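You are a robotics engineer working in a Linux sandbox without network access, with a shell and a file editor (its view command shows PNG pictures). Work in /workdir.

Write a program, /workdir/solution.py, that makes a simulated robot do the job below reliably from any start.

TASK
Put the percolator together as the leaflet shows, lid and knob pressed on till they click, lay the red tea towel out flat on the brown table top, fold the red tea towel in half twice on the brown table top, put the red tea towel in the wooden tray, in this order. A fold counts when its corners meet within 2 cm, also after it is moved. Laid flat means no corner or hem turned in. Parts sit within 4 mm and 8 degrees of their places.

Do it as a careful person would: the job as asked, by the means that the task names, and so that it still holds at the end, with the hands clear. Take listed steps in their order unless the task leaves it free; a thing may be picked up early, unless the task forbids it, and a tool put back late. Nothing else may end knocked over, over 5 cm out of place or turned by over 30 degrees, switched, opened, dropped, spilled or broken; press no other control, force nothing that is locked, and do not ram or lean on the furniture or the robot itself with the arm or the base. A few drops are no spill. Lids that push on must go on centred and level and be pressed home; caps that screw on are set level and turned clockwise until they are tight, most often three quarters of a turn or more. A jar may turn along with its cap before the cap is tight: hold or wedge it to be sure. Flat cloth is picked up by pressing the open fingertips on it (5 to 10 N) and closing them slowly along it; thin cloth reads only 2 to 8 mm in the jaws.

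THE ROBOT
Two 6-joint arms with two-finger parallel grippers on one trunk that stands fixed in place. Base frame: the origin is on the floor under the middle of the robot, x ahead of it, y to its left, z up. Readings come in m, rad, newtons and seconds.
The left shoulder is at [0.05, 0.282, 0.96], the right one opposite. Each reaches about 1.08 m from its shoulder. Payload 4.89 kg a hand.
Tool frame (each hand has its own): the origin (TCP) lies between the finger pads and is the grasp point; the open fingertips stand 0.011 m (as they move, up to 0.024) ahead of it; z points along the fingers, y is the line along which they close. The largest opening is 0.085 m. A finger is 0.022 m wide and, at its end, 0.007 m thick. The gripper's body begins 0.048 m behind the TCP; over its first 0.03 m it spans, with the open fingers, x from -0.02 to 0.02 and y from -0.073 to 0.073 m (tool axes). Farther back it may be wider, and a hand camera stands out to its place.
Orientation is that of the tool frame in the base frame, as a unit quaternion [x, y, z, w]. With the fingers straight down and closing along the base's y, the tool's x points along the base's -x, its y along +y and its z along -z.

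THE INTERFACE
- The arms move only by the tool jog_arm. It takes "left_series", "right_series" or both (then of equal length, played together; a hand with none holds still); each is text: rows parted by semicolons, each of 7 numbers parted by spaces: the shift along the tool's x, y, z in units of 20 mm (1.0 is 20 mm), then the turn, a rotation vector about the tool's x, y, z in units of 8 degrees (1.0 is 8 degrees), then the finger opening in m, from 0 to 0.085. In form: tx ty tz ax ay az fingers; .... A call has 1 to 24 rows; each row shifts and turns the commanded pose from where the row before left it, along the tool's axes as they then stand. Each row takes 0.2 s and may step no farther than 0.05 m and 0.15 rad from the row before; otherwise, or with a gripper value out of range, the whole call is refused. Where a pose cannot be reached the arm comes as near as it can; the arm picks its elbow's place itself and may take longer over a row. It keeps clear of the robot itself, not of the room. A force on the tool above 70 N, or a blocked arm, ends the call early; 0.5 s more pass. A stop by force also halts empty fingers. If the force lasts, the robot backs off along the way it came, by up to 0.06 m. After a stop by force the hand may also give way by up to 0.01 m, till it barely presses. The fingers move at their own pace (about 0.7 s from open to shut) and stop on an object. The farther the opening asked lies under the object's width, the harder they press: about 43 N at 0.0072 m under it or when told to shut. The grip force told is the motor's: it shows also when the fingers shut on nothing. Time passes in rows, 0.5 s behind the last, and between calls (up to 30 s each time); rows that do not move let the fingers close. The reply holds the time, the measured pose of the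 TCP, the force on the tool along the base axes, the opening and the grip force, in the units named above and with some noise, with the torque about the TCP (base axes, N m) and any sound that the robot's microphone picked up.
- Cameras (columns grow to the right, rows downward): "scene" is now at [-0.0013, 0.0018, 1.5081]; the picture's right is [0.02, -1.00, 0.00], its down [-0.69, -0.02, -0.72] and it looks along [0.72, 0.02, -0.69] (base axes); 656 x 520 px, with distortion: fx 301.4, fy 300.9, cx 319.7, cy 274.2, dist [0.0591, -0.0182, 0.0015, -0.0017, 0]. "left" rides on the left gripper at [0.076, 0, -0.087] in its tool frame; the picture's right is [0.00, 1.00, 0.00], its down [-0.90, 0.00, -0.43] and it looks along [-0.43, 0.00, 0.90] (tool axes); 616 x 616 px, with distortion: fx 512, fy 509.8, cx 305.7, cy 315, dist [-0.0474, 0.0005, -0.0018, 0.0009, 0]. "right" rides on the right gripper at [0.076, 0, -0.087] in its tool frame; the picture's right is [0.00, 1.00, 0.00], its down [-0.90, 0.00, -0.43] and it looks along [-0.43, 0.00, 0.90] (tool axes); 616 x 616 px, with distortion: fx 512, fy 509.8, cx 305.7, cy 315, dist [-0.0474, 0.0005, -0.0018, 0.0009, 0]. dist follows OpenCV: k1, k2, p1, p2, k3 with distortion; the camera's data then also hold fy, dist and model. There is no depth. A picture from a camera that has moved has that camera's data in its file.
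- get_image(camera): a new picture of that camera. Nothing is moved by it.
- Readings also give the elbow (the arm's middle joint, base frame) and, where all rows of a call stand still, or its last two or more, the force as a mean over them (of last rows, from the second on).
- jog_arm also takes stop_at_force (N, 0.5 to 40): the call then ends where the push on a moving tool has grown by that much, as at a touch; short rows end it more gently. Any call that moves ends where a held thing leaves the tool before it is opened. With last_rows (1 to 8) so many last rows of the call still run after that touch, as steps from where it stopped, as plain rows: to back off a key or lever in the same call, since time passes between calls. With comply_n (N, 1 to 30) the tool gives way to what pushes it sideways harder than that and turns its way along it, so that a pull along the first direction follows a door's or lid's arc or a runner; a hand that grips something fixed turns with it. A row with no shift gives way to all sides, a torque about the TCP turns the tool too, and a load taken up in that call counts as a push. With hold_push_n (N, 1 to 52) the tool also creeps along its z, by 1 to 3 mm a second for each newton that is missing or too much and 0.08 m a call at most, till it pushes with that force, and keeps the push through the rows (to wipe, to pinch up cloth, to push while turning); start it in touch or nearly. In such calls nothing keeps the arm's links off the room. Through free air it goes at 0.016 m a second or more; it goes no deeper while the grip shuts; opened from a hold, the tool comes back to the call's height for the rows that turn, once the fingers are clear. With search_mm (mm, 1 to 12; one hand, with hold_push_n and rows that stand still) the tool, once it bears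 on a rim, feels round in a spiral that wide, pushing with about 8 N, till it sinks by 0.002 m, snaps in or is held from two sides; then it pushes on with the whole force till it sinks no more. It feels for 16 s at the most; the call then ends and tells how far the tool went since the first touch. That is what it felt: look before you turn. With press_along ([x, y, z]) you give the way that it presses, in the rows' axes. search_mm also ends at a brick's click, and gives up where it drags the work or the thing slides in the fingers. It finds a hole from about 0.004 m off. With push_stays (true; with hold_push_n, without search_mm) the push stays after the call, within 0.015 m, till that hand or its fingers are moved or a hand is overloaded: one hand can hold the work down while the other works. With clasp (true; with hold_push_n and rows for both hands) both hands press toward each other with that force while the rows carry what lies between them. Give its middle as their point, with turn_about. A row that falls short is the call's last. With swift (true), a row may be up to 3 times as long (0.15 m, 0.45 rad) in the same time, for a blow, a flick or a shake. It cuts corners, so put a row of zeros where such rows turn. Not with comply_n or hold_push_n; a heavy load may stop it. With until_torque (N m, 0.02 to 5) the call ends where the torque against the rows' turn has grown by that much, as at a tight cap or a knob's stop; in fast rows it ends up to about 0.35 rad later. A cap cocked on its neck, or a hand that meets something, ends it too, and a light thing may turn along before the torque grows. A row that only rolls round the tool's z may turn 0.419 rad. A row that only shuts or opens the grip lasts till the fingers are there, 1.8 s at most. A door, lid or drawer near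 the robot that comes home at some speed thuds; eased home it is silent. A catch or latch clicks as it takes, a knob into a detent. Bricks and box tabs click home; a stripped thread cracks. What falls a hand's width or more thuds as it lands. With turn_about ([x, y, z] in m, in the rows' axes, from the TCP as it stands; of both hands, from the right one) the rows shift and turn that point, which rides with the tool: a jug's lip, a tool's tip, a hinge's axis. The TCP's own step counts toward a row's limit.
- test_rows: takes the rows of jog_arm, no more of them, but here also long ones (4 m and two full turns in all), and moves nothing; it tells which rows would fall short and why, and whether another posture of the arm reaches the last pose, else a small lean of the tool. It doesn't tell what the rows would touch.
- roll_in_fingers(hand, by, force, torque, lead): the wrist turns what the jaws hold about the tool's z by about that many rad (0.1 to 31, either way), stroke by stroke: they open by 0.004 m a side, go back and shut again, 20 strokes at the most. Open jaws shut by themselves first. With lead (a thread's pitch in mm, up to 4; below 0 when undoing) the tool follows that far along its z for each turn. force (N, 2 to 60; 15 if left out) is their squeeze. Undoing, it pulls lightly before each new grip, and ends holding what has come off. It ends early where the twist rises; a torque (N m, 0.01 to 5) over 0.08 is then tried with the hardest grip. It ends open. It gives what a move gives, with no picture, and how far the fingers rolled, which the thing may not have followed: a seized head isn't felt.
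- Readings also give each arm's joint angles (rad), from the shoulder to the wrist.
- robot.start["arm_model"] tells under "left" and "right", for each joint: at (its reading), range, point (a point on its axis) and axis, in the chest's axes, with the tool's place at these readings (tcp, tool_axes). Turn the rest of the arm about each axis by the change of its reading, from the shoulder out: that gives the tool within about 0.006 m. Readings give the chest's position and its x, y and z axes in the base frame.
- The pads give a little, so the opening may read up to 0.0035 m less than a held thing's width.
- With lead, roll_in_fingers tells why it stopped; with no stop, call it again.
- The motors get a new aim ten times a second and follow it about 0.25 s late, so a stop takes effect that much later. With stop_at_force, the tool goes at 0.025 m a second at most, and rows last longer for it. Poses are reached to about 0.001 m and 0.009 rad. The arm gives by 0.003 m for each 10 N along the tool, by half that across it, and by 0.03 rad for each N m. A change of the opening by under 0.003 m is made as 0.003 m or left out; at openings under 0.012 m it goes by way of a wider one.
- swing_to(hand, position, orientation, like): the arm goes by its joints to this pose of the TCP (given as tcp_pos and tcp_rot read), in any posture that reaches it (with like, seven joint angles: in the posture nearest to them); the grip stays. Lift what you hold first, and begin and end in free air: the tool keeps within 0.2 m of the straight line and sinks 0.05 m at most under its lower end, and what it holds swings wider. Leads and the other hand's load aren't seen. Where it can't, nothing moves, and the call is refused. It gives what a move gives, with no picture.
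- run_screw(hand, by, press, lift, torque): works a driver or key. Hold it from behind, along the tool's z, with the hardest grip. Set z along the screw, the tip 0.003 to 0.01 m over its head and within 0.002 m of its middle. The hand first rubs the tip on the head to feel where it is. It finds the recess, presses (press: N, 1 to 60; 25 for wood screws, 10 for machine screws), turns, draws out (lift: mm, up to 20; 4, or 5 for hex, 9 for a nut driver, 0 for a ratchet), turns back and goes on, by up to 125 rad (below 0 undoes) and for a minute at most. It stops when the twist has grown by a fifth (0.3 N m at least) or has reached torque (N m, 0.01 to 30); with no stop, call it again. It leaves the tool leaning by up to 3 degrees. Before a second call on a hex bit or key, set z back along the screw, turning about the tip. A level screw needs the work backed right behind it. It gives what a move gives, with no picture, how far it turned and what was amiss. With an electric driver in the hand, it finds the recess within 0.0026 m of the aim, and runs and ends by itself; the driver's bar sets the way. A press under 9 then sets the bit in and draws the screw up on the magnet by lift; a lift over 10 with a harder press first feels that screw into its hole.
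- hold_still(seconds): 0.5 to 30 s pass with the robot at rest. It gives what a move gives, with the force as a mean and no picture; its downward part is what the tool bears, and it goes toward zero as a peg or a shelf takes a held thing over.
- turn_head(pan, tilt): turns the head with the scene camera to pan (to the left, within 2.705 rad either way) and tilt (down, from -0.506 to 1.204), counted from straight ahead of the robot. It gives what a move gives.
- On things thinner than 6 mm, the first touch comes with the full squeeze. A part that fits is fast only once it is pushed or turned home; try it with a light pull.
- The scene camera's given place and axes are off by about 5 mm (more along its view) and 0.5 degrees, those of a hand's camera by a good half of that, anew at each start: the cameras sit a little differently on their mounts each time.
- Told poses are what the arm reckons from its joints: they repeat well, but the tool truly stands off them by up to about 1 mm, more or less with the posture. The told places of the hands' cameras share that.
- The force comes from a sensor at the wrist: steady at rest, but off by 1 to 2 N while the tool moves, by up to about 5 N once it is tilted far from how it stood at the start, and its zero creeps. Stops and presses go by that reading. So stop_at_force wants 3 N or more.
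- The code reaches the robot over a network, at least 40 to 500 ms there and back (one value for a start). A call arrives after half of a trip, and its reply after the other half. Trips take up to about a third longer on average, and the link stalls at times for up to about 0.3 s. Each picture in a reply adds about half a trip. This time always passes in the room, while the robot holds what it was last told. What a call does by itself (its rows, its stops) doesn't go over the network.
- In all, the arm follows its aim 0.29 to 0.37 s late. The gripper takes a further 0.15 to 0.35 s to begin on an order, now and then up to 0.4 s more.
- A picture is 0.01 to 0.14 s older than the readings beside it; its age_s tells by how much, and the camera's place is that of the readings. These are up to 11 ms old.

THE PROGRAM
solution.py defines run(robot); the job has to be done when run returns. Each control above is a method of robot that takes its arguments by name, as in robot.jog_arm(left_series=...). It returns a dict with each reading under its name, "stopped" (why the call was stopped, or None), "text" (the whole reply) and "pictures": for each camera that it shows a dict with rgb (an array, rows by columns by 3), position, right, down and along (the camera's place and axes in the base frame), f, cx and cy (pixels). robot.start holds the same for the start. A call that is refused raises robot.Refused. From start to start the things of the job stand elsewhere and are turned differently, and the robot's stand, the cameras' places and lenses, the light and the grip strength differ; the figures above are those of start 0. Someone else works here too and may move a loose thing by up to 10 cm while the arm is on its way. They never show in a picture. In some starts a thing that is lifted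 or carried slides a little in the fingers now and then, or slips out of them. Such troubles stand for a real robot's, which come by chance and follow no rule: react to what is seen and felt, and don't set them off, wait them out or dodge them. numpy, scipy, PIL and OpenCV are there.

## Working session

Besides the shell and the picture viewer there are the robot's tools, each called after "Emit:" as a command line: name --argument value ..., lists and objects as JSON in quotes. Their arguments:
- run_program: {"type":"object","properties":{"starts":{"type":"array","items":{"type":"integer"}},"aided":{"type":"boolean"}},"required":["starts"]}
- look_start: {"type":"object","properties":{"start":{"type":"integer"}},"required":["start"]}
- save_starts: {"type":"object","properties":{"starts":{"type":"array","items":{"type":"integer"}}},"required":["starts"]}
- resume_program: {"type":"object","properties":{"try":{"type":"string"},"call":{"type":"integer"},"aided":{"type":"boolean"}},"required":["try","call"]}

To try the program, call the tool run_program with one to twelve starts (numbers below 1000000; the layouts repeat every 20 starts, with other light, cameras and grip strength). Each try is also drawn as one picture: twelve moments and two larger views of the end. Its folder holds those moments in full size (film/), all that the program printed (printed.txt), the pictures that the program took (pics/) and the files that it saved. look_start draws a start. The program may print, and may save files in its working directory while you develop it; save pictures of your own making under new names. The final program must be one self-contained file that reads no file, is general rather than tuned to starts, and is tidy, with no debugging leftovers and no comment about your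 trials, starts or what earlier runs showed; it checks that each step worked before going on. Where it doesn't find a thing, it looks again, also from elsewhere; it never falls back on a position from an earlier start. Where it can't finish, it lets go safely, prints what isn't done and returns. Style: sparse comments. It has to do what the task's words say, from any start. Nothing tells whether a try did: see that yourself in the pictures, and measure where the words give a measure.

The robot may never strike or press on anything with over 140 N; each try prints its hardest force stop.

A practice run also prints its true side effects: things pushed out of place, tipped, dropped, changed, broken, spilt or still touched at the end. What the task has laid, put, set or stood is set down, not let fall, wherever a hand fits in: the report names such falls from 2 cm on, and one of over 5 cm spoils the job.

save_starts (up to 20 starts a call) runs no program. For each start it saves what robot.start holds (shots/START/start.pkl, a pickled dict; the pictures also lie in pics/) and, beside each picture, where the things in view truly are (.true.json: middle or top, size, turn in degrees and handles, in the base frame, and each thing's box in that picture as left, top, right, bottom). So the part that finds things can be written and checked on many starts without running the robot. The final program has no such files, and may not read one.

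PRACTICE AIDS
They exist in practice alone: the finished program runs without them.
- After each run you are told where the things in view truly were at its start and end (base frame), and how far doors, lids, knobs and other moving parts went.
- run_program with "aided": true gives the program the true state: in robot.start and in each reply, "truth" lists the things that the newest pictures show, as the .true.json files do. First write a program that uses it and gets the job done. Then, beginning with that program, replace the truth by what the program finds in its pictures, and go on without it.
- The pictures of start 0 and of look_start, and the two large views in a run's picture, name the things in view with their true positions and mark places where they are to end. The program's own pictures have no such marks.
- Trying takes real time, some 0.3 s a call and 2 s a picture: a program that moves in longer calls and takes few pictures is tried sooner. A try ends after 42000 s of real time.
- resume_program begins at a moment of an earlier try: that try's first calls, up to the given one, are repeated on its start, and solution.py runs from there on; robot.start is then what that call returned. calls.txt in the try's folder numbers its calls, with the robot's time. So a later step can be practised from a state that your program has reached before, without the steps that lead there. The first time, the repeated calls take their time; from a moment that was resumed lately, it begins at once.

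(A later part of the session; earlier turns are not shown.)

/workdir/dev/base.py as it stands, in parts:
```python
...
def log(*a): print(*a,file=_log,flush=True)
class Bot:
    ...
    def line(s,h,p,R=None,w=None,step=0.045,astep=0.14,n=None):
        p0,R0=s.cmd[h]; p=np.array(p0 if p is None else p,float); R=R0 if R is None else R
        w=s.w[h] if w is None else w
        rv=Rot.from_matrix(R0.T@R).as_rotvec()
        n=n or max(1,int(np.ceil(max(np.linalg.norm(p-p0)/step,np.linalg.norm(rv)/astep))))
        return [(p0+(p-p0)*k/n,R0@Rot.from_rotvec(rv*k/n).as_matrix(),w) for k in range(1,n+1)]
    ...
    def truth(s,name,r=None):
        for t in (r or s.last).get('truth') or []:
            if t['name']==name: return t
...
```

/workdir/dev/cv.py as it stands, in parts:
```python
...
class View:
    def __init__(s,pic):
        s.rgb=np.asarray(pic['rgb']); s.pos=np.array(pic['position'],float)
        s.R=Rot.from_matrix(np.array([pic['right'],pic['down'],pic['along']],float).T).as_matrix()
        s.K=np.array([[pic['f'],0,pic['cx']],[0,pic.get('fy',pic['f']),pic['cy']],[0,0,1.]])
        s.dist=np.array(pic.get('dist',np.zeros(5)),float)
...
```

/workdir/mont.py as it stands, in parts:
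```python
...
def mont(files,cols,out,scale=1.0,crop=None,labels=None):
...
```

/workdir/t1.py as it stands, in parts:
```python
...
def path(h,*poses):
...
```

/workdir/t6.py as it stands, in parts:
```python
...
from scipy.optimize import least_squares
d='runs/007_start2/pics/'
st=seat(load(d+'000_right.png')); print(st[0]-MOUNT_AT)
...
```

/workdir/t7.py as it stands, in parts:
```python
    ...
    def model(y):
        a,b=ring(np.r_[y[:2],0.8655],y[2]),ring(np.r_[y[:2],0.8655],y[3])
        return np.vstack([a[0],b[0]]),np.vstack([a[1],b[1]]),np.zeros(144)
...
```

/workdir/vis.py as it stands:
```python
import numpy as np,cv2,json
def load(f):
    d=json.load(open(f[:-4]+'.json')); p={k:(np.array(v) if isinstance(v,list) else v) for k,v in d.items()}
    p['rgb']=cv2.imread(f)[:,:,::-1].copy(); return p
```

View /workdir/v/a.png

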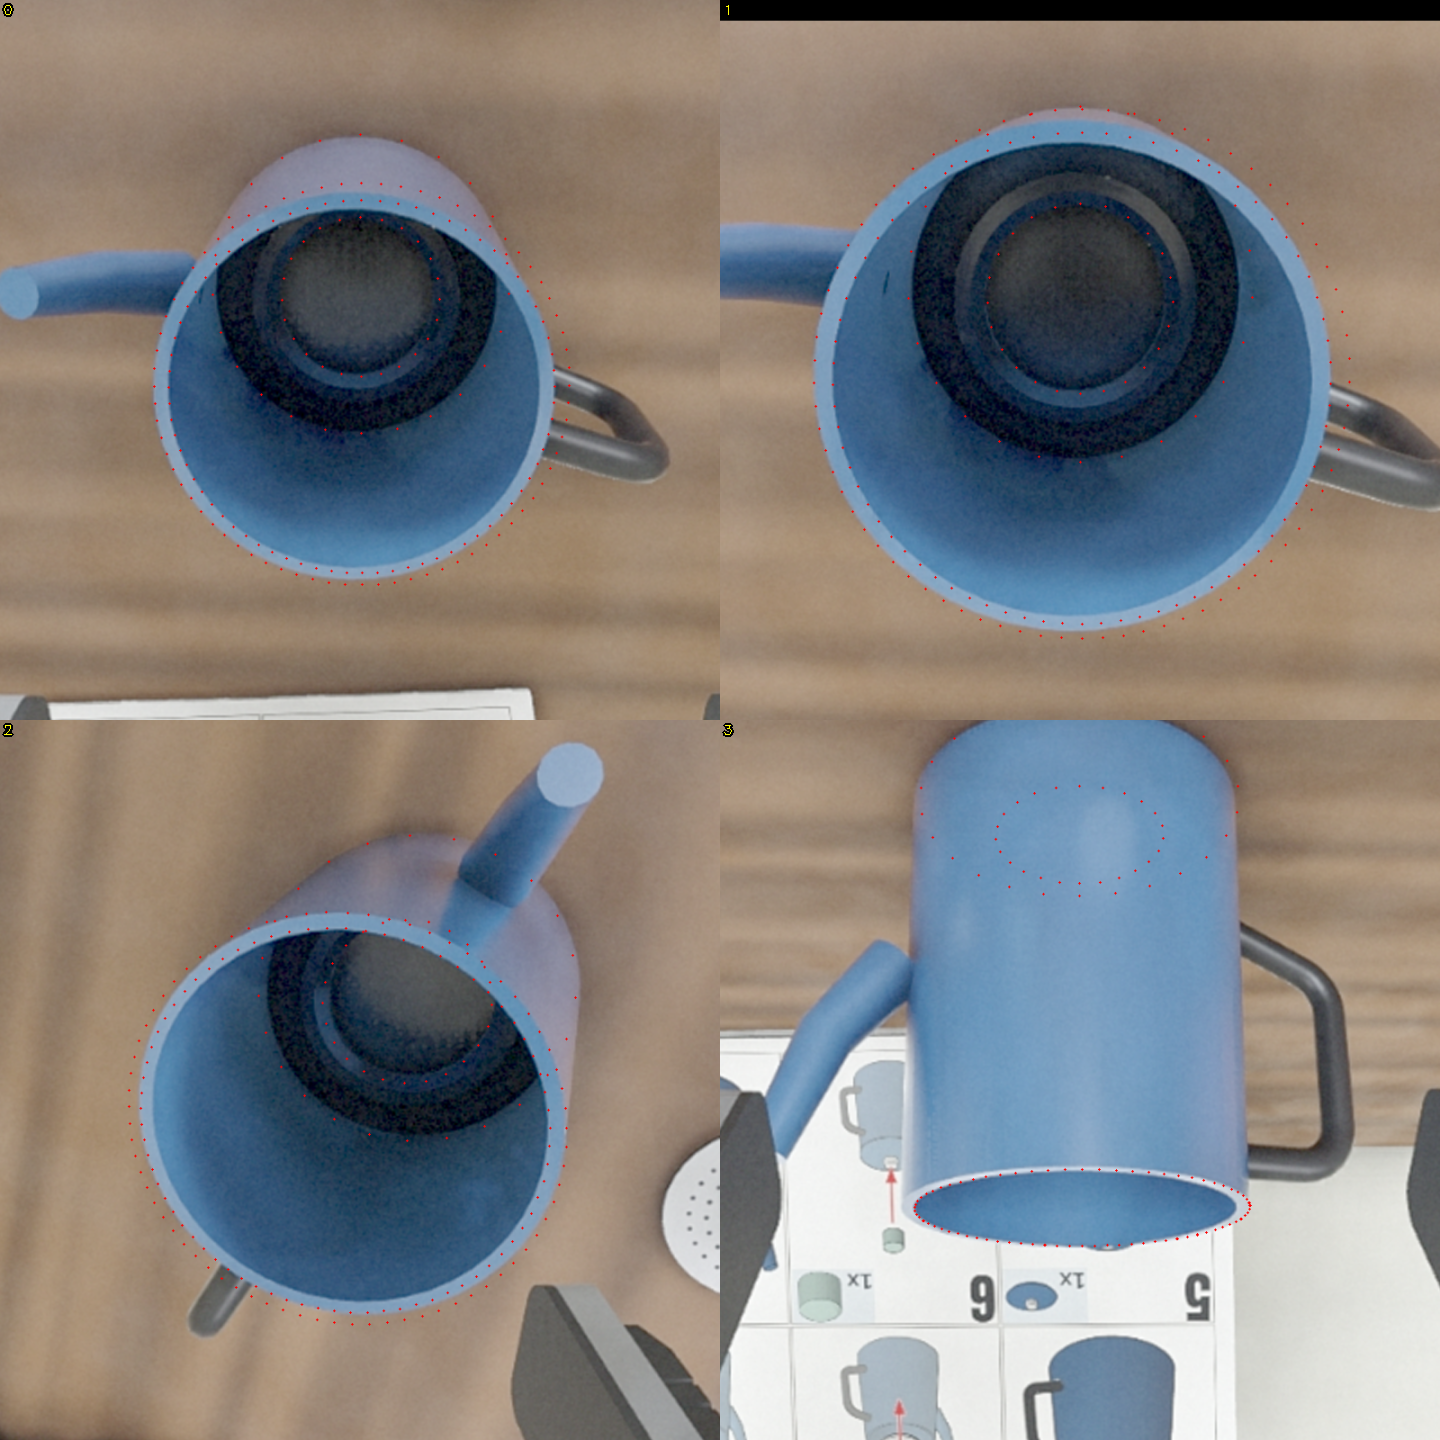

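```bash
cd /workdir; mkdir -p src; cat > src/a_geo.py <<'E'
"""Puts the percolator together, then spreads the tea towel, folds it twice and lays it in the tray."""
from collections import namedtuple

import cv2
import numpy as np
from scipy import ndimage as ndi
from scipy.spatial.transform import Rotation as Rot

TABLE = 0.74
X, Y, UP = np.eye(3)
DOWN = np.diag([-1.0, 1.0, -1.0])
OPEN = 0.085


class Trouble(Exception):
    pass


def norm(v):
    return np.linalg.norm(v, axis=-1)


def unit(v):
    v = np.asarray(v, float)
    return v / (norm(v)[..., None] + 1e-12)


def cross(a, b):
    return a[..., 0] * b[..., 1] - a[..., 1] * b[..., 0]


def left_of(v):
    return np.stack([-v[..., 1], v[..., 0]], -1)


def heading(v):
    return np.degrees(np.arctan2(v[1], v[0]))


def toward(degrees):
    a = np.radians(degrees)
    return np.stack([np.cos(a), np.sin(a)], -1)


def at(xy, height=0.0):
    return np.array([xy[0], xy[1], TABLE + height])


def turn(axis, degrees):
    return Rot.from_rotvec(np.radians(degrees) * unit(axis)).as_matrix()


def tool(yaw=0.0, lean=0.0, roll=0.0):
    """Fingers down, tipped by lean toward the heading yaw, and rolled about their own line."""
    return turn(UP, yaw) @ turn(Y, -lean) @ turn(UP, roll) @ DOWN


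def tip_ahead(width):
    return np.sqrt(0.0575 ** 2 - (width / 2 - 0.0055) ** 2) - 0.033


def tip_drop(R, width):
    """How far the lowest point of the rounded fingertips lies under the TCP."""
    return -R[2, 2] * (tip_ahead(width) - 0.004) + 0.004 + 0.007 * abs(R[2, 0]) + (width / 2 + 0.006) * abs(R[2, 1])


class Chain:
    """An arm's kinematics."""

    def __init__(self, model, chest):
        self.used = [i for i, a in enumerate(model["axis"]) if np.any(a)]
        self.zero, self.range, point, axis = (np.array(model[k], float)[self.used] for k in ("at", "range", "point", "axis"))
        self.point, self.axis = point + chest, unit(axis)
        self.tcp = np.array(model["tcp"]) + chest
        self.axes = Rot.from_matrix(np.array(model["tool_axes"]).T).as_matrix()

    def forward(self, q):
        R, t, points, axes = np.eye(3), np.zeros(3), [], []
        for T, p, a in zip(Rot.from_rotvec(self.axis * (q - self.zero)[:, None]).as_matrix(), self.point, self.axis):
            points.append(R @ p + t)
            axes.append(R @ a)
            t, R = t + R @ (p - T @ p), R @ T
        return R @ self.tcp + t, R @ self.axes, np.array(points), np.array(axes)

    def solve(self, pos, R, q):
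        """Joint angles near q for the pose, or None where it is out of reach or close to a singular posture."""
        for _ in range(25):
            p0, R0, points, axes = self.forward(q)
            miss = np.r_[pos - p0, 0.3 * Rot.from_matrix(R @ R0.T).as_rotvec()]
            J = np.vstack([np.cross(axes, p0 - points).T, 0.3 * axes.T])
            if norm(miss) < 5e-4:
                return q if abs(np.linalg.det(J)) > 6e-4 else None
            step = np.linalg.solve(J.T @ J + 1e-4 * np.eye(len(q)), J.T @ miss)
            q = np.clip(q + step * min(1, 0.4 / np.abs(step).max()), self.range[:, 0] + 0.06, self.range[:, 1] - 0.06)
        return None
E
cat > src/b_eye.py <<'E'


# Cameras

MOUNT_AT = np.array([0.0764, 0.0, -0.0868])
MOUNT = turn(Y, -25.48) @ turn(UP, 90)


def sample(image, uv):
    flat = uv.reshape(-1, 2).astype(np.float32)
    grid = np.pad(flat, ((0, -len(flat) % 512), (0, 0))).reshape(-1, 512, 2)
    out = cv2.remap(image, grid, None, cv2.INTER_LINEAR, borderMode=cv2.BORDER_REPLICATE)
    return out.reshape(-1, *image.shape[2:])[:len(flat)].reshape(*uv.shape[:-1], *image.shape[2:])


class View:
    def __init__(self, picture):
        self.rgb = np.ascontiguousarray(picture["rgb"])
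        self.pos = np.array(picture["position"], float)
        self.R = Rot.from_matrix(np.array([picture[k] for k in ("right", "down", "along")], float).T).as_matrix()
        self.K = np.array([[picture["f"], 0, picture["cx"]], [0, picture.get("fy", picture["f"]), picture["cy"]], [0, 0, 1.0]])
        self.dist = np.array(picture.get("dist", np.zeros(5)), float)
        self.tone = cv2.GaussianBlur(np.sqrt(self.rgb.astype(np.float32) + 4), (0, 0), 0.8)
        self.mask = np.pad(np.full(np.subtract(self.rgb.shape[:2], 6), 255, np.uint8), 3)

    def project(self, points):
        c = (np.asarray(points, float) - self.pos) @ self.R
        x, y = (np.clip(c[..., i] / np.maximum(c[..., 2], 1e-3), -1.7, 1.7) for i in (0, 1))
        k1, k2, p1, p2, k3 = self.dist
        r = x * x + y * y
        near = np.minimum(r, 2.5)
        gain = 1 + near * (k1 + near * (k2 + near * k3))
        u, v = x * gain + 2 * p1 * x * y + p2 * (r + 2 * x * x), y * gain + p1 * (r + 2 * y * y) + 2 * p2 * x * y
        return np.stack([self.K[0, 0] * u + self.K[0, 2], self.K[1, 1] * v + self.K[1, 2]], -1)

    def sees(self, uv):
        return sample(self.mask, uv) > 200

    def hide(self, points, margin=0):
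        hull = cv2.convexHull(self.project(points).round().astype(np.int32))
        cv2.fillConvexPoly(self.mask, hull, 0)
        if margin:
            cv2.polylines(self.mask, [hull], True, 0, 2 * margin)

    def normals(self, points, tangents):
        uv = self.project(points)
        return uv, -left_of(unit(self.project(points + 1e-4 * tangents) - uv))

    def steps(self, uv, normals, polarity, span=0.7):
        d = sample(self.tone, uv + normals * span) - sample(self.tone, uv - normals * span)
        return np.where(polarity == 0, np.sqrt((d * d).mean(-1)), np.maximum(0, polarity * d.mean(-1)))


def fit_edges(view, model, guess, spread, reaches=(5, 3, 1.5, 1.5)):
    """Moves a model's edges (points, tangents, polarities) onto the picture's; gives its parameters and the share found."""
    x, spread, share = np.array(guess, float), np.array(spread, float), 0.0
    for reach in reaches:
        points, tangents, polarity = model(x)
        uv, n = view.normals(points, tangents)
        off = np.arange(-reach - 0.5, reach + 0.51, 0.5)
        s = view.steps(uv[:, None] + off[:, None] * n[:, None], n[:, None], polarity[:, None])
        peak = (s[:, 1:-1] >= s[:, :-2]) & (s[:, 1:-1] > s[:, 2:])
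        i, k = np.arange(len(s)), (peak * s[:, 1:-1] * np.exp(-0.5 * (off[1:-1] / reach) ** 2)).argmax(1) + 1
        before, top, after = s[i, k - 1], s[i, k], s[i, k + 1]
        seen = view.sees(uv)
        good = seen & peak[i, k - 1] & (top > 0.2)
        if good.sum() < 8:
            return x, 0.0
        aim = uv + (off[k] + 0.25 * good * (before - after) / np.minimum(before - 2 * top + after, -1e-6))[:, None] * n

        def miss(y):
            return ((view.project(model(y)[0]) - aim) * n).sum(1)

        J = np.stack([(miss(x + e * 1e-3) - miss(x)) * 1e3 for e in np.diag(spread)], 1)
        for _ in range(6):
            r = miss(x)
            w = good * np.minimum(top, 0.8) / (1 + (r / (0.35 * reach)) ** 2) ** 2
            x = x - spread * np.linalg.solve(J.T @ (J * w[:, None]) + np.eye(len(x)), J.T @ (w * r) + (x - guess) / spread)
        share = (good & (np.abs(miss(x)) < 1.0)).sum() / max(seen.sum(), 0.4 * len(seen))
    return x, share


def pad_edges():
    """The edges of the open finger pads, in the tool frame."""
    face, joint, back, near, far, tip, heel, nose = 0.0425, 0.04397, 0.04909, 0.011, -0.01086, 0.01093, -0.0265, 0.00913
    lines = [((near, joint, -0.0245), (near, joint, 0.004), -1, 16), ((near, back, 0.004), (near, back, -0.0245), 0, 16),
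             ((far, face, -0.0245), (far, face, 0.004), 1, 16), ((-0.005, face, tip), (0.005, face, tip), 1, 8),
             ((near, 0.048, heel), (near, 0.045, heel), -1, 8), ((0.01, 0.0435, nose), (0.01, 0.048, nose), 0, 8)]
    rows = [(*(p * [1, side, 1]), *(unit(np.subtract(b, a)) * [1, side, 1]), polarity * side)
            for side in (1, -1) for a, b, polarity, count in lines for p in np.linspace(a, b, count)]
    return np.array(rows)[:, :3], np.array(rows)[:, 3:6], np.array(rows)[:, 6]


def camera_seat(picture):
    """Where the hand's camera truly sits on the tool, from where it sees the open pads; None if they don't show well."""
    view = View(picture)
    view.pos, view.R = MOUNT_AT, MOUNT
    points, tangents, polarity = pad_edges()
    grid = np.arange(-0.0108, 0.011, 0.0006)
    shifts = np.stack(np.meshgrid(grid, grid, grid[::2]), -1).reshape(-1, 3)
    _, n = view.normals(points, tangents)
    score = np.minimum(view.steps(view.project(points[::3] + shifts[:, None]), n[::3], polarity[::3], 2.0), 1.2).mean(1)
    x, share = fit_edges(view, lambda y: (Rot.from_rotvec(y[3:]).apply(points) + y[:3], tangents, polarity),
                         np.r_[shifts[score.argmax()], 0, -0.0032, 0], [0.01] * 3 + [0.005] * 3)
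    back = turn(Y, -0.18) @ Rot.from_rotvec(-x[3:]).as_matrix()
    return (back @ (MOUNT_AT - x[:3]), back @ MOUNT) if share > 0.75 else None


def box(xs, ys, zs):
    return np.array([(x, y, z) for x in xs for y in ys for z in zs])


def hand_view(picture, seat, width):
    view = View(picture)
    view.tool_R = view.R @ MOUNT.T
    view.tool_pos = view.pos - view.tool_R @ MOUNT_AT
    view.pos, view.R = view.tool_pos + view.tool_R @ seat[0], view.tool_R @ seat[1]
    y, tip = width / 2, tip_ahead(width)
    pad = box((-0.011, 0.011), (y, y + 0.0066), (tip - 0.001, tip - 0.038))
    link = np.vstack([box((-0.007, 0.007), (y + 0.006, y + 0.016), (tip - 0.004, tip - 0.04)),
                      box((-0.014, 0.014), (y + 0.004, y + 0.028), (tip - 0.036, tip - 0.062))])
    for side in (1, -1):
        for piece in (pad, link):
            view.hide(view.tool_pos + (piece * [1, side, 1]) @ view.tool_R.T, 4)
    return view


def chroma(rgb, blur=1.0):
    x = np.log(cv2.GaussianBlur(rgb.astype(np.float32), (0, 0), blur) + 4)
    return x[..., 0] - x[..., 1], x[..., 1] - x[..., 2], x.mean(2)
E
cat > lib.py <<'E'
import glob,pickle,time,sys,os,json
for f in sorted(glob.glob('/workdir/src/[a-y]_*.py')): exec(compile(open(f).read(),f,'exec'))
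from vis import load; from mont import mont; from truthlib import truth
np.set_printoptions(precision=4, suppress=True, linewidth=170)
def dots(im,uv,s,col=(0,0,255),r=1):
    for p in uv.reshape(-1,2): cv2.circle(im,tuple(((p+.5)*s-.5).round().astype(int)),r,col,-1)
E
cat > t5.py <<'E'
exec(open('lib.py').read())
print(MOUNT)
S=[];t0=time.time();C=[]
for i in range(20):
  for h in('left','right'):
    p=load(f'shots/{i}/pics/000_{h}.png'); s=camera_seat(p)
    if s is None: print(i,h,'none'); continue
    S.append(np.r_[s[0]-MOUNT_AT,Rot.from_matrix(s[1]@MOUNT.T).as_rotvec()]*1000)
    if h=='right':
        v=hand_view(p,s,0.085); a,b,l=chroma(v.rgb); T=truth(i); row=[]
        for n,off in[('brown table top',None),('pump stem',(-.012,.012,.004)),('spreader disc',(0,.026,.003)),('percolator lid',(0,.03,.014)),('lid knob',(0,0,.025)),('percolator pot',(-.045,0.015,.03)),('grounds basket',(-.029,0,.02))]:
            if off is None: row.append('wood %.2f %.2f %.1f'%tuple(np.median(c[280:370]) for c in(a,b,l))); continue
            uv=v.project(at(T[n]['centre'])+off)[None]
            if v.sees(uv)[0]: row.append(n.split()[1][:4]+' %.2f %.2f %.1f'%tuple(sample(c,uv)[0] for c in(a,b,l)))
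        print(i,' | '.join(row))
print(np.mean(S,0),np.std(S,0),(time.time()-t0)/40)
ims=[]
import re
for f in ['shots/3/pics/000_right.png']+sorted(glob.glob('runs/006_start2/pics/*right.png'))[1:6]:
    p=load(f); d=os.path.dirname(f); s=camera_seat(load(d+'/000_right.png'))
    w={0:.085}.get(len(ims),0.0)
    v=hand_view(p,s,w); im=v.rgb[:,:,::-1].copy(); cv2.drawContours(im,cv2.findContours(v.mask,cv2.RETR_LIST,1)[0],-1,(0,255,0)); ims.append(im)
mont(ims,3,'v/a.png',0.8)
E
python t5.py
```

```text
[[ 0.     -0.9027 -0.4302]
 [ 1.      0.      0.    ]
 [ 0.     -0.4302  0.9027]]
0 wood 0.37 0.48 4.5 | stem 0.06 0.09 5.2 | lid -0.36 -0.22 4.8 | knob -0.04 0.11 5.4 | pot -0.52 -0.34 4.4 | bask 0.15 0.14 4.8
1 wood 0.32 0.47 4.4 | stem 0.00 0.04 5.2 | disc -0.01 0.08 5.1 | lid -0.33 -0.22 4.8 | knob -0.10 0.06 5.4 | pot -0.62 -0.39 4.2 | bask 0.11 0.12 4.7
2 wood 0.29 0.34 4.5 | stem -0.02 0.00 5.2 | disc -0.03 0.01 5.2 | lid -0.35 -0.28 4.8 | knob -0.12 0.02 5.3 | pot -0.56 -0.41 4.5 | bask 0.07 0.02 4.8
3 wood 0.33 0.50 4.4 | stem 0.02 0.10 5.2 | disc 0.00 0.09 5.2 | lid -0.31 -0.17 4.8 | knob -0.08 0.10 5.2 | pot -0.54 -0.30 4.4 | bask 0.10 0.14 4.7
4 wood 0.32 0.41 4.4 | stem 0.00 0.05 5.1 | lid -0.29 -0.24 4.7 | knob -0.11 0.05 5.2 | pot -0.58 -0.39 4.3 | bask 0.09 0.07 4.8
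5 wood 0.19 0.26 4.5
6 wood 0.30 0.34 4.4 | disc -0.02 0.00 5.1 | lid -0.46 -0.34 4.7 | knob -0.14 0.01 5.3 | pot -0.55 -0.42 4.4
7 wood 0.27 0.37 4.4 | stem -0.02 0.04 5.3 | disc -0.01 0.04 5.3 | lid -0.40 -0.25 4.7 | knob -0.11 0.05 5.3 | pot -0.64 -0.39 4.5 | bask 0.00 0.01 4.9
8 wood 0.32 0.43 4.4 | stem 0.01 0.06 5.2 | lid -0.35 -0.24 4.7 | knob -0.08 0.06 5.2 | pot -0.55 -0.38 4.4 | bask 0.10 0.09 4.6
9 wood 0.34 0.41 4.7 | stem 0.03 0.04 5.4 | disc 0.03 0.06 5.3 | lid -0.28 -0.23 5.0 | knob -0.06 0.06 5.4 | pot -0.50 -0.37 4.5 | bask 0.12 0.09 5.0
10 wood 0.37 0.46 4.2 | stem 0.03 0.08 5.1 | disc 0.03 0.08 5.1 | lid -0.35 -0.25 4.6 | knob -0.10 0.09 5.2 | pot -0.62 -0.36 4.4
11 wood 0.37 0.45 4.5 | disc 0.03 0.04 5.2 | lid -0.42 -0.28 4.8 | knob -0.07 0.07 5.5 | pot -0.50 -0.40 4.5 | bask 0.09 0.05 4.8
12 wood 0.40 0.46 4.8 | stem 0.07 0.08 5.4 | disc 0.07 0.07 5.3 | lid -0.32 -0.24 5.0 | knob -0.00 0.00 5.6 | pot -0.45 -0.35 4.6 | bask 0.17 0.11 5.0
13 wood 0.34 0.46 4.3 | stem 0.00 0.08 5.2 | disc 0.00 0.08 5.2 | lid -0.37 -0.25 4.6 | knob -0.11 0.09 5.2 | pot -0.61 -0.37 4.4 | bask 0.08 0.09 4.7
14 wood 0.35 0.40 4.5 | stem 0.04 0.06 5.1 | disc 0.04 0.07 5.1 | lid -0.35 -0.27 4.7 | knob -0.05 0.06 5.3 | pot -0.56 -0.35 4.5
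15 wood 0.31 0.44 4.4 | disc -0.00 0.07 4.9 | lid -0.47 -0.29 4.7 | knob -0.10 0.06 5.3 | pot -0.32 -0.36 3.7 | bask 0.10 0.10 4.8
16 wood 0.29 0.42 4.5 | stem -0.04 0.01 5.4 | disc -0.04 0.03 5.3 | lid -0.44 -0.28 4.7 | knob -0.14 0.04 5.4 | bask 0.04 0.06 4.8
17 wood 0.35 0.36 4.5 | stem 0.04 0.02 5.2 | disc 0.03 0.03 5.1 | lid -0.41 -0.33 4.7 | knob -0.05 0.03 5.3 | pot -0.59 -0.43 4.2 | bask 0.14 0.06 4.6
18 wood 0.34 0.40 4.5 | stem 0.01 0.03 5.3 | disc 0.01 0.05 5.2 | lid -0.45 -0.31 4.8 | knob -0.10 0.05 5.4 | pot -0.52 -0.38 4.4 | bask 0.10 0.07 4.9
19 wood 0.29 0.41 4.6 | stem -0.02 0.04 5.2 | lid -0.30 -0.22 4.9 | knob -0.11 0.04 5.4 | pot -0.60 -0.36 4.5 | bask 0.06 0.09 4.8
[-0.2822  0.087   0.2655 -0.3902 -0.6736 -0.2476] [1.9568 1.5344 2.8483 2.4162 2.0647 2.6634] 0.26458374261856077
```

View /workdir/v/a.png

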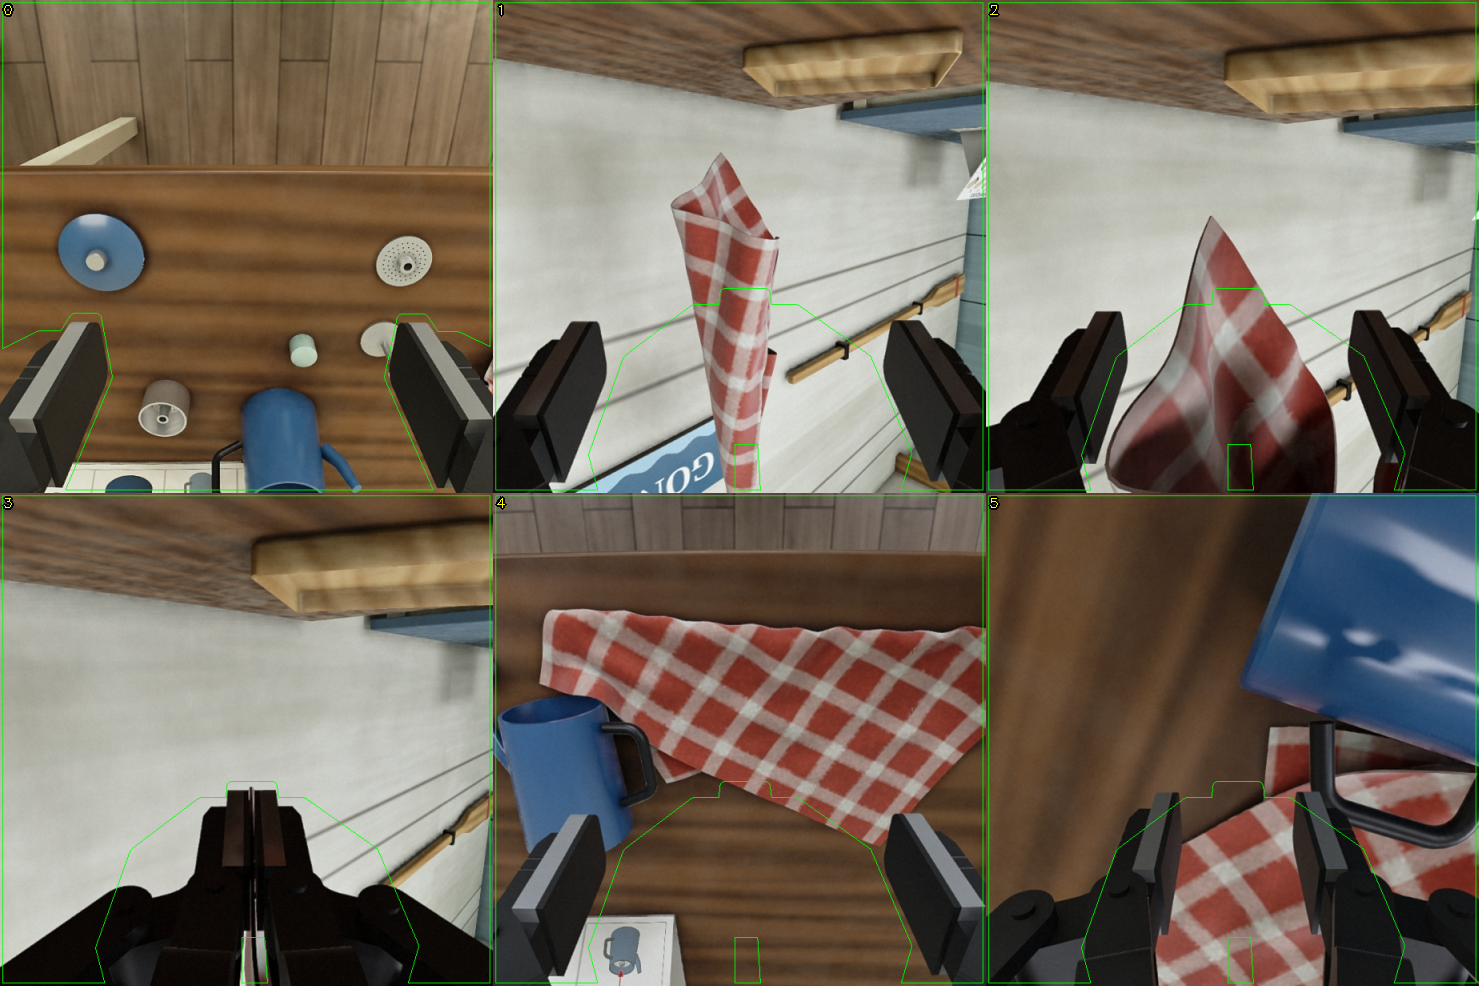

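```bash
cd /workdir; python - <<'E'
s=open('src/b_eye.py').read()
a=s.index("    pad = box("); b=s.index("            view.hide(")
s=s[:a]+'''    pad = box((-0.011, 0.011), (y, y + 0.0066), (tip - 0.002, tip - 0.038))
    link = np.vstack([box((-0.007, 0.007), (y + 0.006, y + 0.013), [tip - 0.007]),
                      box((-0.013, 0.013), (y + 0.002, y + 0.016), (tip - 0.036, tip - 0.07))])
    knuckle = np.vstack([box((-0.014, 0.014), (y + 0.01, y + 0.033), [tip - 0.041]), box((-0.014, 0.014), (y + 0.01, 0.07), [-0.05])])
    for side in (1, -1):
        for piece in (pad, link, knuckle):
'''+s[b:]
open('src/b_eye.py','w').write(s)
E
cat > src/c_parts.py <<'E'


# The percolator's parts as the cameras see them

# rings: (radius, height, polarity, whole); walls: (radius, height) at both ends; paint: (radius, height) of a plain ring
Shape = namedtuple("Shape", "name colour radius top rings walls paint")
POT = Shape("pot", "blue", 0.05, 0.125, [(0.043, 0.125, 0, True), (0.04, 0.125, -1, True), (0.05, 0.0, 0, False)],
            [(0.0497, 0.005, 0.0433, 0.12)], (0.036, 0.118))
STEM = Shape("pump stem", "grey", 0.025, 0.116, [(0.025, 0.0035, 1, True), (0.01, 0.061, 0, True), (0.0038, 0.1152, 0, True)],
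             [(0.004, 0.072, 0.004, 0.112)], (0.017, 0.004))
BASKET = Shape("basket", "grey", 0.029, 0.038, [(0.029, 0.038, 1, True), (0.0263, 0.038, -1, True), (0.007, 0.037, 1, True),
                                                (0.0044, 0.037, -1, True), (0.029, 0.0, 0, False)], [], (0.02, 0.03))
DISC = Shape("spreader disc", "grey", 0.03, 0.014, [(0.0297, 0.0033, 1, True), (0.008, 0.014, 0, True), (0.0044, 0.014, -1, True)],
             [], (0.026, 0.003))
LID = Shape("lid", "blue", 0.045, 0.029, [(0.0445, 0.0094, 0, True), (0.009, 0.029, 0, True)], [], (0.033, 0.013))
KNOB = Shape("knob", "green", 0.015, 0.026, [(0.015, 0.023, 1, True), (0.015, 0.0, 0, False)], [(0.015, 0.003, 0.015, 0.02)],
             (0.008, 0.024))
PARTS = [STEM, BASKET, DISC, LID, KNOB]
Pose = namedtuple("Pose", "foot axis share")


def edges_of(shape, foot, axis, eye, density=1.0):
    """The edges of a round thing that show from the eye; foot may be an array of places."""
    foot = np.asarray(foot, float)[..., None, :]
    u = unit(eye - foot - ((eye - foot) @ axis)[..., None] * axis)
    v = np.cross(axis, u)
    points, tangents, polarity = [], [], []
    for radius, height, sign, whole in shape.rings:
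        count = int(density * (12 + 1100 * radius))
        a = (np.linspace(0, 2 * np.pi, count, endpoint=False) if whole else np.linspace(-1.1, 1.1, count // 2))[:, None]
        points.append(foot + height * axis + radius * (np.cos(a) * u + np.sin(a) * v))
        tangents.append(np.cos(a) * v - np.sin(a) * u)
        polarity += [sign] * len(a)
    for r0, h0, r1, h1 in shape.walls:
        t = np.linspace(0, 1, int(8 * density))[:, None]
        radius, height = r0 + (r1 - r0) * t, h0 + (h1 - h0) * t
        slant = np.clip((r0 + (r1 - r0) / (h1 - h0) * ((eye - foot) @ axis - h0)) / ((eye - foot) * u).sum(-1), -0.9, 0.9)[..., None]
        for side in (1, -1):
            points.append(foot + height * axis + radius * (slant * u + side * np.sqrt(1 - slant ** 2) * v))
            tangents.append(np.broadcast_to(axis, points[-1].shape))
            polarity += [0] * len(t)
    return np.concatenate(points, -2), np.concatenate(tangents, -2), np.array(polarity)


def fit_shape(view, shape, foot, axis=UP, shift=0.004, lift=0.0006, tilt=1e-4, reaches=(5, 3, 1.5, 1.5)):
    top = foot + shape.top * axis

    def pose(x):
        leaning = Rot.from_rotvec([x[3], x[4], 0]).apply(axis)
        return top + x[:3] - shape.top * leaning, leaning

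    x, share = fit_edges(view, lambda y: edges_of(shape, *pose(y), view.pos), np.zeros(5), [shift, shift, lift, tilt, tilt], reaches)
    return Pose(*pose(x), share)


def edge_scores(view, shape, feet, axis=UP, span=1.5):
    points, tangents, polarity = edges_of(shape, feet, axis, view.pos, 0.5)
    uv, n = view.normals(points, tangents)
    seen = view.sees(uv)
    return (np.minimum(view.steps(uv, n, polarity, span), 1.0) * seen).sum(-1) / np.maximum(seen.sum(-1), 0.6 * seen.shape[-1])


def painted(view, colour):
    red, yellow, _ = chroma(view.rgb, 1.5)
    if colour == "blue":
        return (red + yellow < -0.25).astype(np.float32)
    pale = (np.abs(yellow) < 0.22) & (red > -0.3)
    return (pale & (red < (0.04 if colour == "green" else 0.22))).astype(np.float32)


def best_fit(view, shape, feet, gap, tries=3, span=1.5, axis=UP, **freedom):
    """Fits the shape from the most promising of these places."""
    best = Pose(np.zeros(3), UP, 0.0)
    scores = edge_scores(view, shape, feet, axis, span) if len(feet) else np.zeros(1)
    for _ in range(tries):
        if scores.max() < 0.2:
            break
        foot = feet[scores.argmax()]
        best = max(best, fit_shape(view, shape, foot, axis, **freedom), key=lambda p: p.share)
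        scores = scores * (norm(feet - foot) > gap)
    return best


def grid(xs, ys, zs, step):
    return np.stack(np.meshgrid(*(np.arange(lo, hi + 1e-6, step) for lo, hi in (xs, ys, zs))), -1).reshape(-1, 3)


def find_on_table(view, shape, xs, ys):
    step = np.clip(0.006 * (view.pos[2] - TABLE - shape.top), 0.001, 0.0025)
    feet = grid(xs, ys, (TABLE, TABLE), step)
    uv = view.project(feet[:, None] + np.c_[shape.paint[0] * toward(np.arange(0, 360, 45)), np.full(8, shape.paint[1])])
    seen = view.sees(uv)
    feet = feet[(sample(painted(view, shape.colour), uv) * seen).sum(1) > np.maximum(0.7 * seen.sum(1), 2.5)]
    return best_fit(view, shape, feet, 0.005, 5)
E
cat > t5.py <<'E'
exec(open('lib.py').read())
N={'pot':'percolator pot','pump stem':'pump stem','basket':'grounds basket','spreader disc':'spreader disc','lid':'percolator lid','knob':'lid knob'}
t0=time.time()
for i in range(20):
    p=load(f'shots/{i}/pics/000_right.png'); v=hand_view(p,camera_seat(p),0.085); T=truth(i); row=[]
    for sh in[POT]+PARTS:
        f=find_on_table(v,sh,(.62,1.03),(-.56,.15)); c=at(T[N[sh.name]]['centre']); e=(f.foot-c)*1000
        vis=v.sees(v.project(edges_of(sh,c,UP,v.pos)[0])).mean()
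        row.append('%s v%.1f s%.2f %s'%(sh.name[:4],vis,f.share,'(%.1f %.1f %.1f)'%tuple(e) if norm(e)<8 else 'WRONG'))
    print(i,' | '.join(row))
print((time.time()-t0)/20)
ims=[]
for k,w in zip(sorted(glob.glob('runs/006_start2/pics/*right.png'))[1:6],[.07,.07,0.002,.085,.036]):
    s=camera_seat(load('runs/006_start2/pics/000_right.png'))
    v=hand_view(load(k),s,w); im=v.rgb[:,:,::-1].copy(); cv2.drawContours(im,cv2.findContours(v.mask,cv2.RETR_LIST,1)[0],-1,(0,255,0)); ims.append(im[300:])
mont(ims[1:],2,'v/a.png',0.8)
E
python t5.py
```

```text
0 pot v0.8 s0.85 (-1.1 2.7 -0.2) | pump v1.0 s0.93 (0.3 0.9 0.1) | bask v1.0 s0.94 (1.3 1.8 0.0) | spre v0.5 s0.94 (-0.8 1.4 0.0) | lid v1.0 s1.00 (-0.1 1.4 0.3) | knob v1.0 s1.00 (0.8 2.1 0.0)
1 pot v1.0 s0.77 (-2.4 -1.6 -0.2) | pump v1.0 s0.90 (-0.8 -1.4 0.0) | bask v1.0 s0.84 (-0.5 -1.0 0.1) | spre v1.0 s0.95 (-0.9 -1.5 0.1) | lid v1.0 s0.98 (-1.3 -0.8 0.2) | knob v1.0 s1.00 (-0.5 -0.8 0.0)
2 pot v1.0 s0.91 (2.2 -0.9 -0.2) | pump v1.0 s0.91 (1.9 1.0 0.0) | bask v1.0 s0.94 (1.7 0.8 0.1) | spre v1.0 s0.90 (1.8 1.5 0.1) | lid v1.0 s0.98 (1.6 1.8 0.3) | knob v1.0 s1.00 (1.4 1.8 0.0)
3 pot v0.5 s0.72 (0.3 4.0 -0.0) | pump v0.3 s0.31 WRONG | bask v1.0 s1.00 (0.3 0.1 0.1) | spre v1.0 s0.96 (-1.7 0.4 0.1) | lid v1.0 s0.98 (-0.7 -0.1 0.3) | knob v1.0 s0.98 (-0.7 0.5 -0.0)
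4 pot v0.5 s0.81 (2.9 1.7 -0.2) | pump v1.0 s0.97 (2.9 1.1 0.1) | bask v1.0 s0.84 (3.2 1.0 0.1) | spre v0.8 s0.91 (3.2 1.9 0.0) | lid v1.0 s0.91 (4.6 0.7 0.1) | knob v0.9 s1.00 (2.7 1.4 -0.0)
5 pot v0.0 s0.00 WRONG | pump v0.0 s0.29 WRONG | bask v0.2 s0.22 WRONG | spre v0.0 s0.57 WRONG | lid v0.1 s0.00 WRONG | knob v0.0 s0.31 WRONG
6 pot v1.0 s0.99 (-1.5 -0.5 -0.4) | pump v0.3 s0.26 WRONG | bask v0.7 s1.00 (0.5 -0.3 0.1) | spre v1.0 s0.99 (0.4 -0.5 0.2) | lid v0.9 s0.96 (0.3 -0.2 0.2) | knob v0.9 s0.98 (0.3 -0.4 0.0)
7 pot v1.0 s0.76 (3.7 -2.4 -0.0) | pump v1.0 s0.88 (2.2 -0.6 0.1) | bask v0.6 s1.00 (1.5 0.1 -0.0) | spre v1.0 s0.88 (1.1 -0.2 0.1) | lid v1.0 s0.84 (1.8 -0.2 0.2) | knob v1.0 s0.98 (1.3 0.0 0.0)
8 pot v1.0 s0.87 (0.1 1.0 -0.4) | pump v1.0 s0.93 (1.2 0.8 0.1) | bask v1.0 s0.98 (2.2 1.4 0.1) | spre v0.4 s0.91 (0.5 1.0 0.0) | lid v1.0 s0.98 (1.3 1.5 0.2) | knob v1.0 s0.97 (1.5 1.6 0.0)
9 pot v1.0 s0.87 (0.2 -2.7 -0.6) | pump v1.0 s0.90 (-0.7 -0.5 -0.0) | bask v1.0 s0.89 (-1.0 -0.2 -0.0) | spre v1.0 s0.99 (-1.0 -0.5 0.1) | lid v0.6 s0.98 (-0.6 0.2 0.1) | knob v1.0 s1.00 (-1.2 -0.7 -0.0)
10 pot v1.0 s0.66 (-0.1 -0.4 -0.2) | pump v0.7 s0.66 (0.2 -0.7 0.0) | bask v0.4 s0.74 (2.8 -1.4 -0.0) | spre v1.0 s0.71 (0.5 -1.3 0.1) | lid v1.0 s0.75 (0.7 -0.7 0.1) | knob v1.0 s0.98 (0.9 -0.6 0.0)
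11 pot v1.0 s0.79 (4.3 1.4 -0.2) | pump v0.0 s0.27 WRONG | bask v1.0 s0.90 (2.4 -0.8 0.1) | spre v1.0 s0.95 (2.5 -1.3 0.1) | lid v1.0 s0.99 (1.5 -0.7 0.3) | knob v1.0 s1.00 (2.4 -2.0 0.0)
12 pot v0.8 s0.98 (1.2 0.3 -0.4) | pump v0.9 s0.92 (3.1 -1.8 -0.0) | bask v1.0 s0.89 (2.4 -1.6 0.1) | spre v1.0 s0.94 (2.0 -1.0 0.1) | lid v1.0 s1.00 (1.3 -1.5 0.3) | knob v1.0 s0.98 (2.2 -1.3 0.0)
13 pot v1.0 s0.87 (1.4 1.0 -0.4) | pump v1.0 s0.91 (3.9 0.5 0.1) | bask v1.0 s0.89 (2.1 1.0 0.1) | spre v0.9 s0.87 (2.6 0.8 0.0) | lid v1.0 s0.96 (2.0 1.0 0.2) | knob v1.0 s0.98 (2.1 0.3 0.0)
14 pot v0.3 s0.12 WRONG | pump v1.0 s0.90 (-0.1 1.7 0.1) | bask v0.7 s1.00 (-0.6 1.9 0.0) | spre v0.9 s0.93 (-0.5 1.6 0.1) | lid v1.0 s0.96 (-0.9 1.5 0.2) | knob v1.0 s1.00 (-0.4 1.4 0.0)
15 pot v1.0 s0.91 (5.3 2.7 -0.2) | pump v0.0 s0.29 WRONG | bask v0.8 s0.93 (2.9 2.2 0.0) | spre v1.0 s0.90 (1.9 3.2 0.1) | lid v1.0 s0.94 (2.3 2.7 0.2) | knob v1.0 s0.93 (1.3 2.4 0.0)
16 pot v0.5 s0.91 (-2.8 0.5 -0.3) | pump v1.0 s0.93 (-1.0 -1.0 0.1) | bask v1.0 s0.97 (-0.1 0.1 0.0) | spre v1.0 s0.94 (-0.4 -0.1 0.1) | lid v1.0 s0.98 (-0.8 -0.7 0.2) | knob v1.0 s1.00 (-0.2 -0.0 0.0)
17 pot v0.8 s0.93 (1.8 2.4 -0.4) | pump v1.0 s0.94 (-2.5 0.6 -0.0) | bask v1.0 s0.88 (-0.8 0.4 0.1) | spre v1.0 s0.96 (-1.5 0.9 0.1) | lid v1.0 s0.98 (-1.3 0.8 0.3) | knob v1.0 s1.00 (-2.0 0.6 0.0)
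18 pot v1.0 s0.65 (0.9 0.1 -0.2) | pump v0.2 s0.33 WRONG | bask v1.0 s0.86 (0.4 1.0 0.1) | spre v1.0 s0.75 (-0.0 1.1 0.1) | lid v1.0 s0.90 (0.2 1.5 0.3) | knob v1.0 s0.98 (1.1 1.6 0.0)
19 pot v0.5 s0.82 (1.7 3.3 -0.2) | pump v1.0 s0.91 (-0.6 0.4 0.1) | bask v1.0 s0.87 (-0.8 -0.2 0.1) | spre v0.9 s0.92 (-0.4 0.5 0.1) | lid v1.0 s0.79 (-1.2 0.6 0.1) | knob v1.0 s0.97 (0.0 -0.0 0.1)
1.6791203260421752
```

View /workdir/v/a.png

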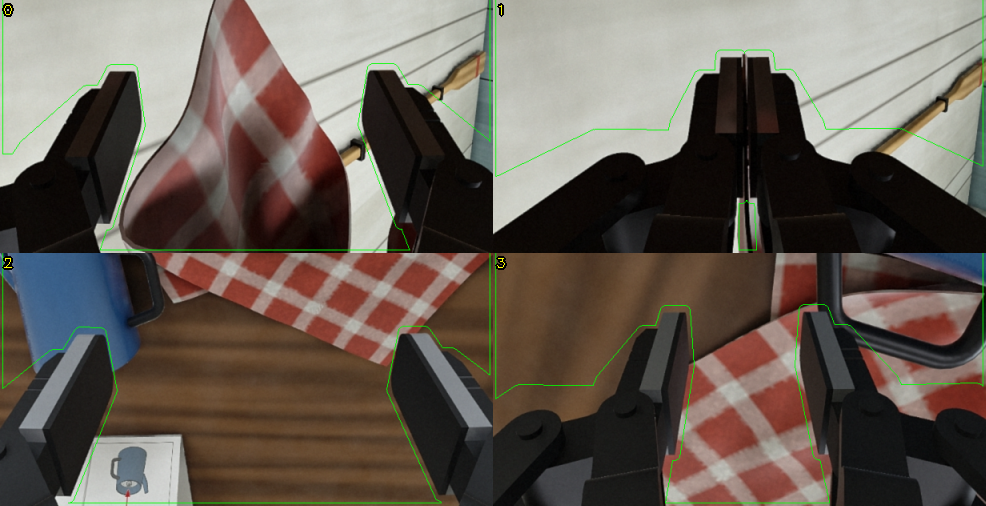

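```bash
cd /workdir; sed -i 's/\[tip - 0.041\]), box((-0.014, 0.014), (y + 0.01, 0.07), \[-0.05\])/[tip - 0.045]), box((-0.014, 0.014), (y + 0.01, 0.07), [-0.058])/' src/b_eye.py
cat > t7.py <<'E'
exec(open('lib.py').read())
d='runs/007_start2/pics/'
st=camera_seat(load(d+'000_right.png'))
for k in['058','060','063','067']:
    v=hand_view(load(d+k+'_right.png'),st,0.085)
    def model(y):
        sh=POT._replace(rings=[(y[2],0.125,0,True),(y[3],0.125,-1,True),(y[4],0,0,False)],walls=[(y[4],0.005,y[2],0.12)])
        sh2=POT._replace(rings=[(0.043,0.125,0,True)])
        P,T,s=edges_of(POT,at(y[:2],0.0005),UP,v.pos); c=at(y[:2]); r=norm(P[:,:2]-c[:2]); n1=59;n2=56
        g=np.r_[[y[2]/.043]*n1,[y[3]/.04]*n2,[y[4]/.05]*(len(P)-n1-n2)]
        P[:,:2]=c[:2]+(P[:,:2]-c[:2])*g[:,None]; return P,T,s
    f=find_on_table(v,POT,(.83,.87),(-.18,-.13)); print(f)
    x,sh=fit_edges(v,model,[*f.foot[:2],.043,.04,.05],[.003]*5,(4,3,2,1.5)); print(x*1000,sh)
    print(fit_shape(v,POT,f.foot,lift=0.005))
E
python t7.py
```

```text
Pose(foot=array([ 0.8532, -0.1581,  0.7399]), axis=array([-0., -0.,  1.]), share=np.float64(0.9878048780487805))
[ 852.9672 -158.1508   42.9895   39.7814   49.6268] 0.9939024390243902
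Pose(foot=array([ 0.8532, -0.1581,  0.7399]), axis=array([-0., -0.,  1.]), share=np.float64(0.9817073170731707))
Pose(foot=array([ 0.8529, -0.1578,  0.7399]), axis=array([-0., -0.,  1.]), share=np.float64(0.9085365853658537))
[ 852.7127 -157.8371   42.9052   39.7623   49.6257] 0.9085365853658537
Pose(foot=array([ 0.8529, -0.1578,  0.7398]), axis=array([-0., -0.,  1.]), share=np.float64(0.9085365853658537))
Pose(foot=array([ 0.8524, -0.1578,  0.7401]), axis=array([-0., -0.,  1.]), share=np.float64(0.9024390243902439))
[ 852.3548 -157.9916   42.9907   39.8061   49.9186] 0.8902439024390244
Pose(foot=array([ 0.8524, -0.1578,  0.7401]), axis=array([-0., -0.,  1.]), share=np.float64(0.9024390243902439))
Pose(foot=array([ 0.8553, -0.1581,  0.7401]), axis=array([-0., -0.,  1.]), share=np.float64(0.7621951219512195))
[ 853.7404 -158.3229   40.0206   40.036    48.9584] 0.8353658536585366
Pose(foot=array([ 0.8553, -0.1581,  0.7401]), axis=array([-0., -0.,  1.]), share=np.float64(0.75))
```

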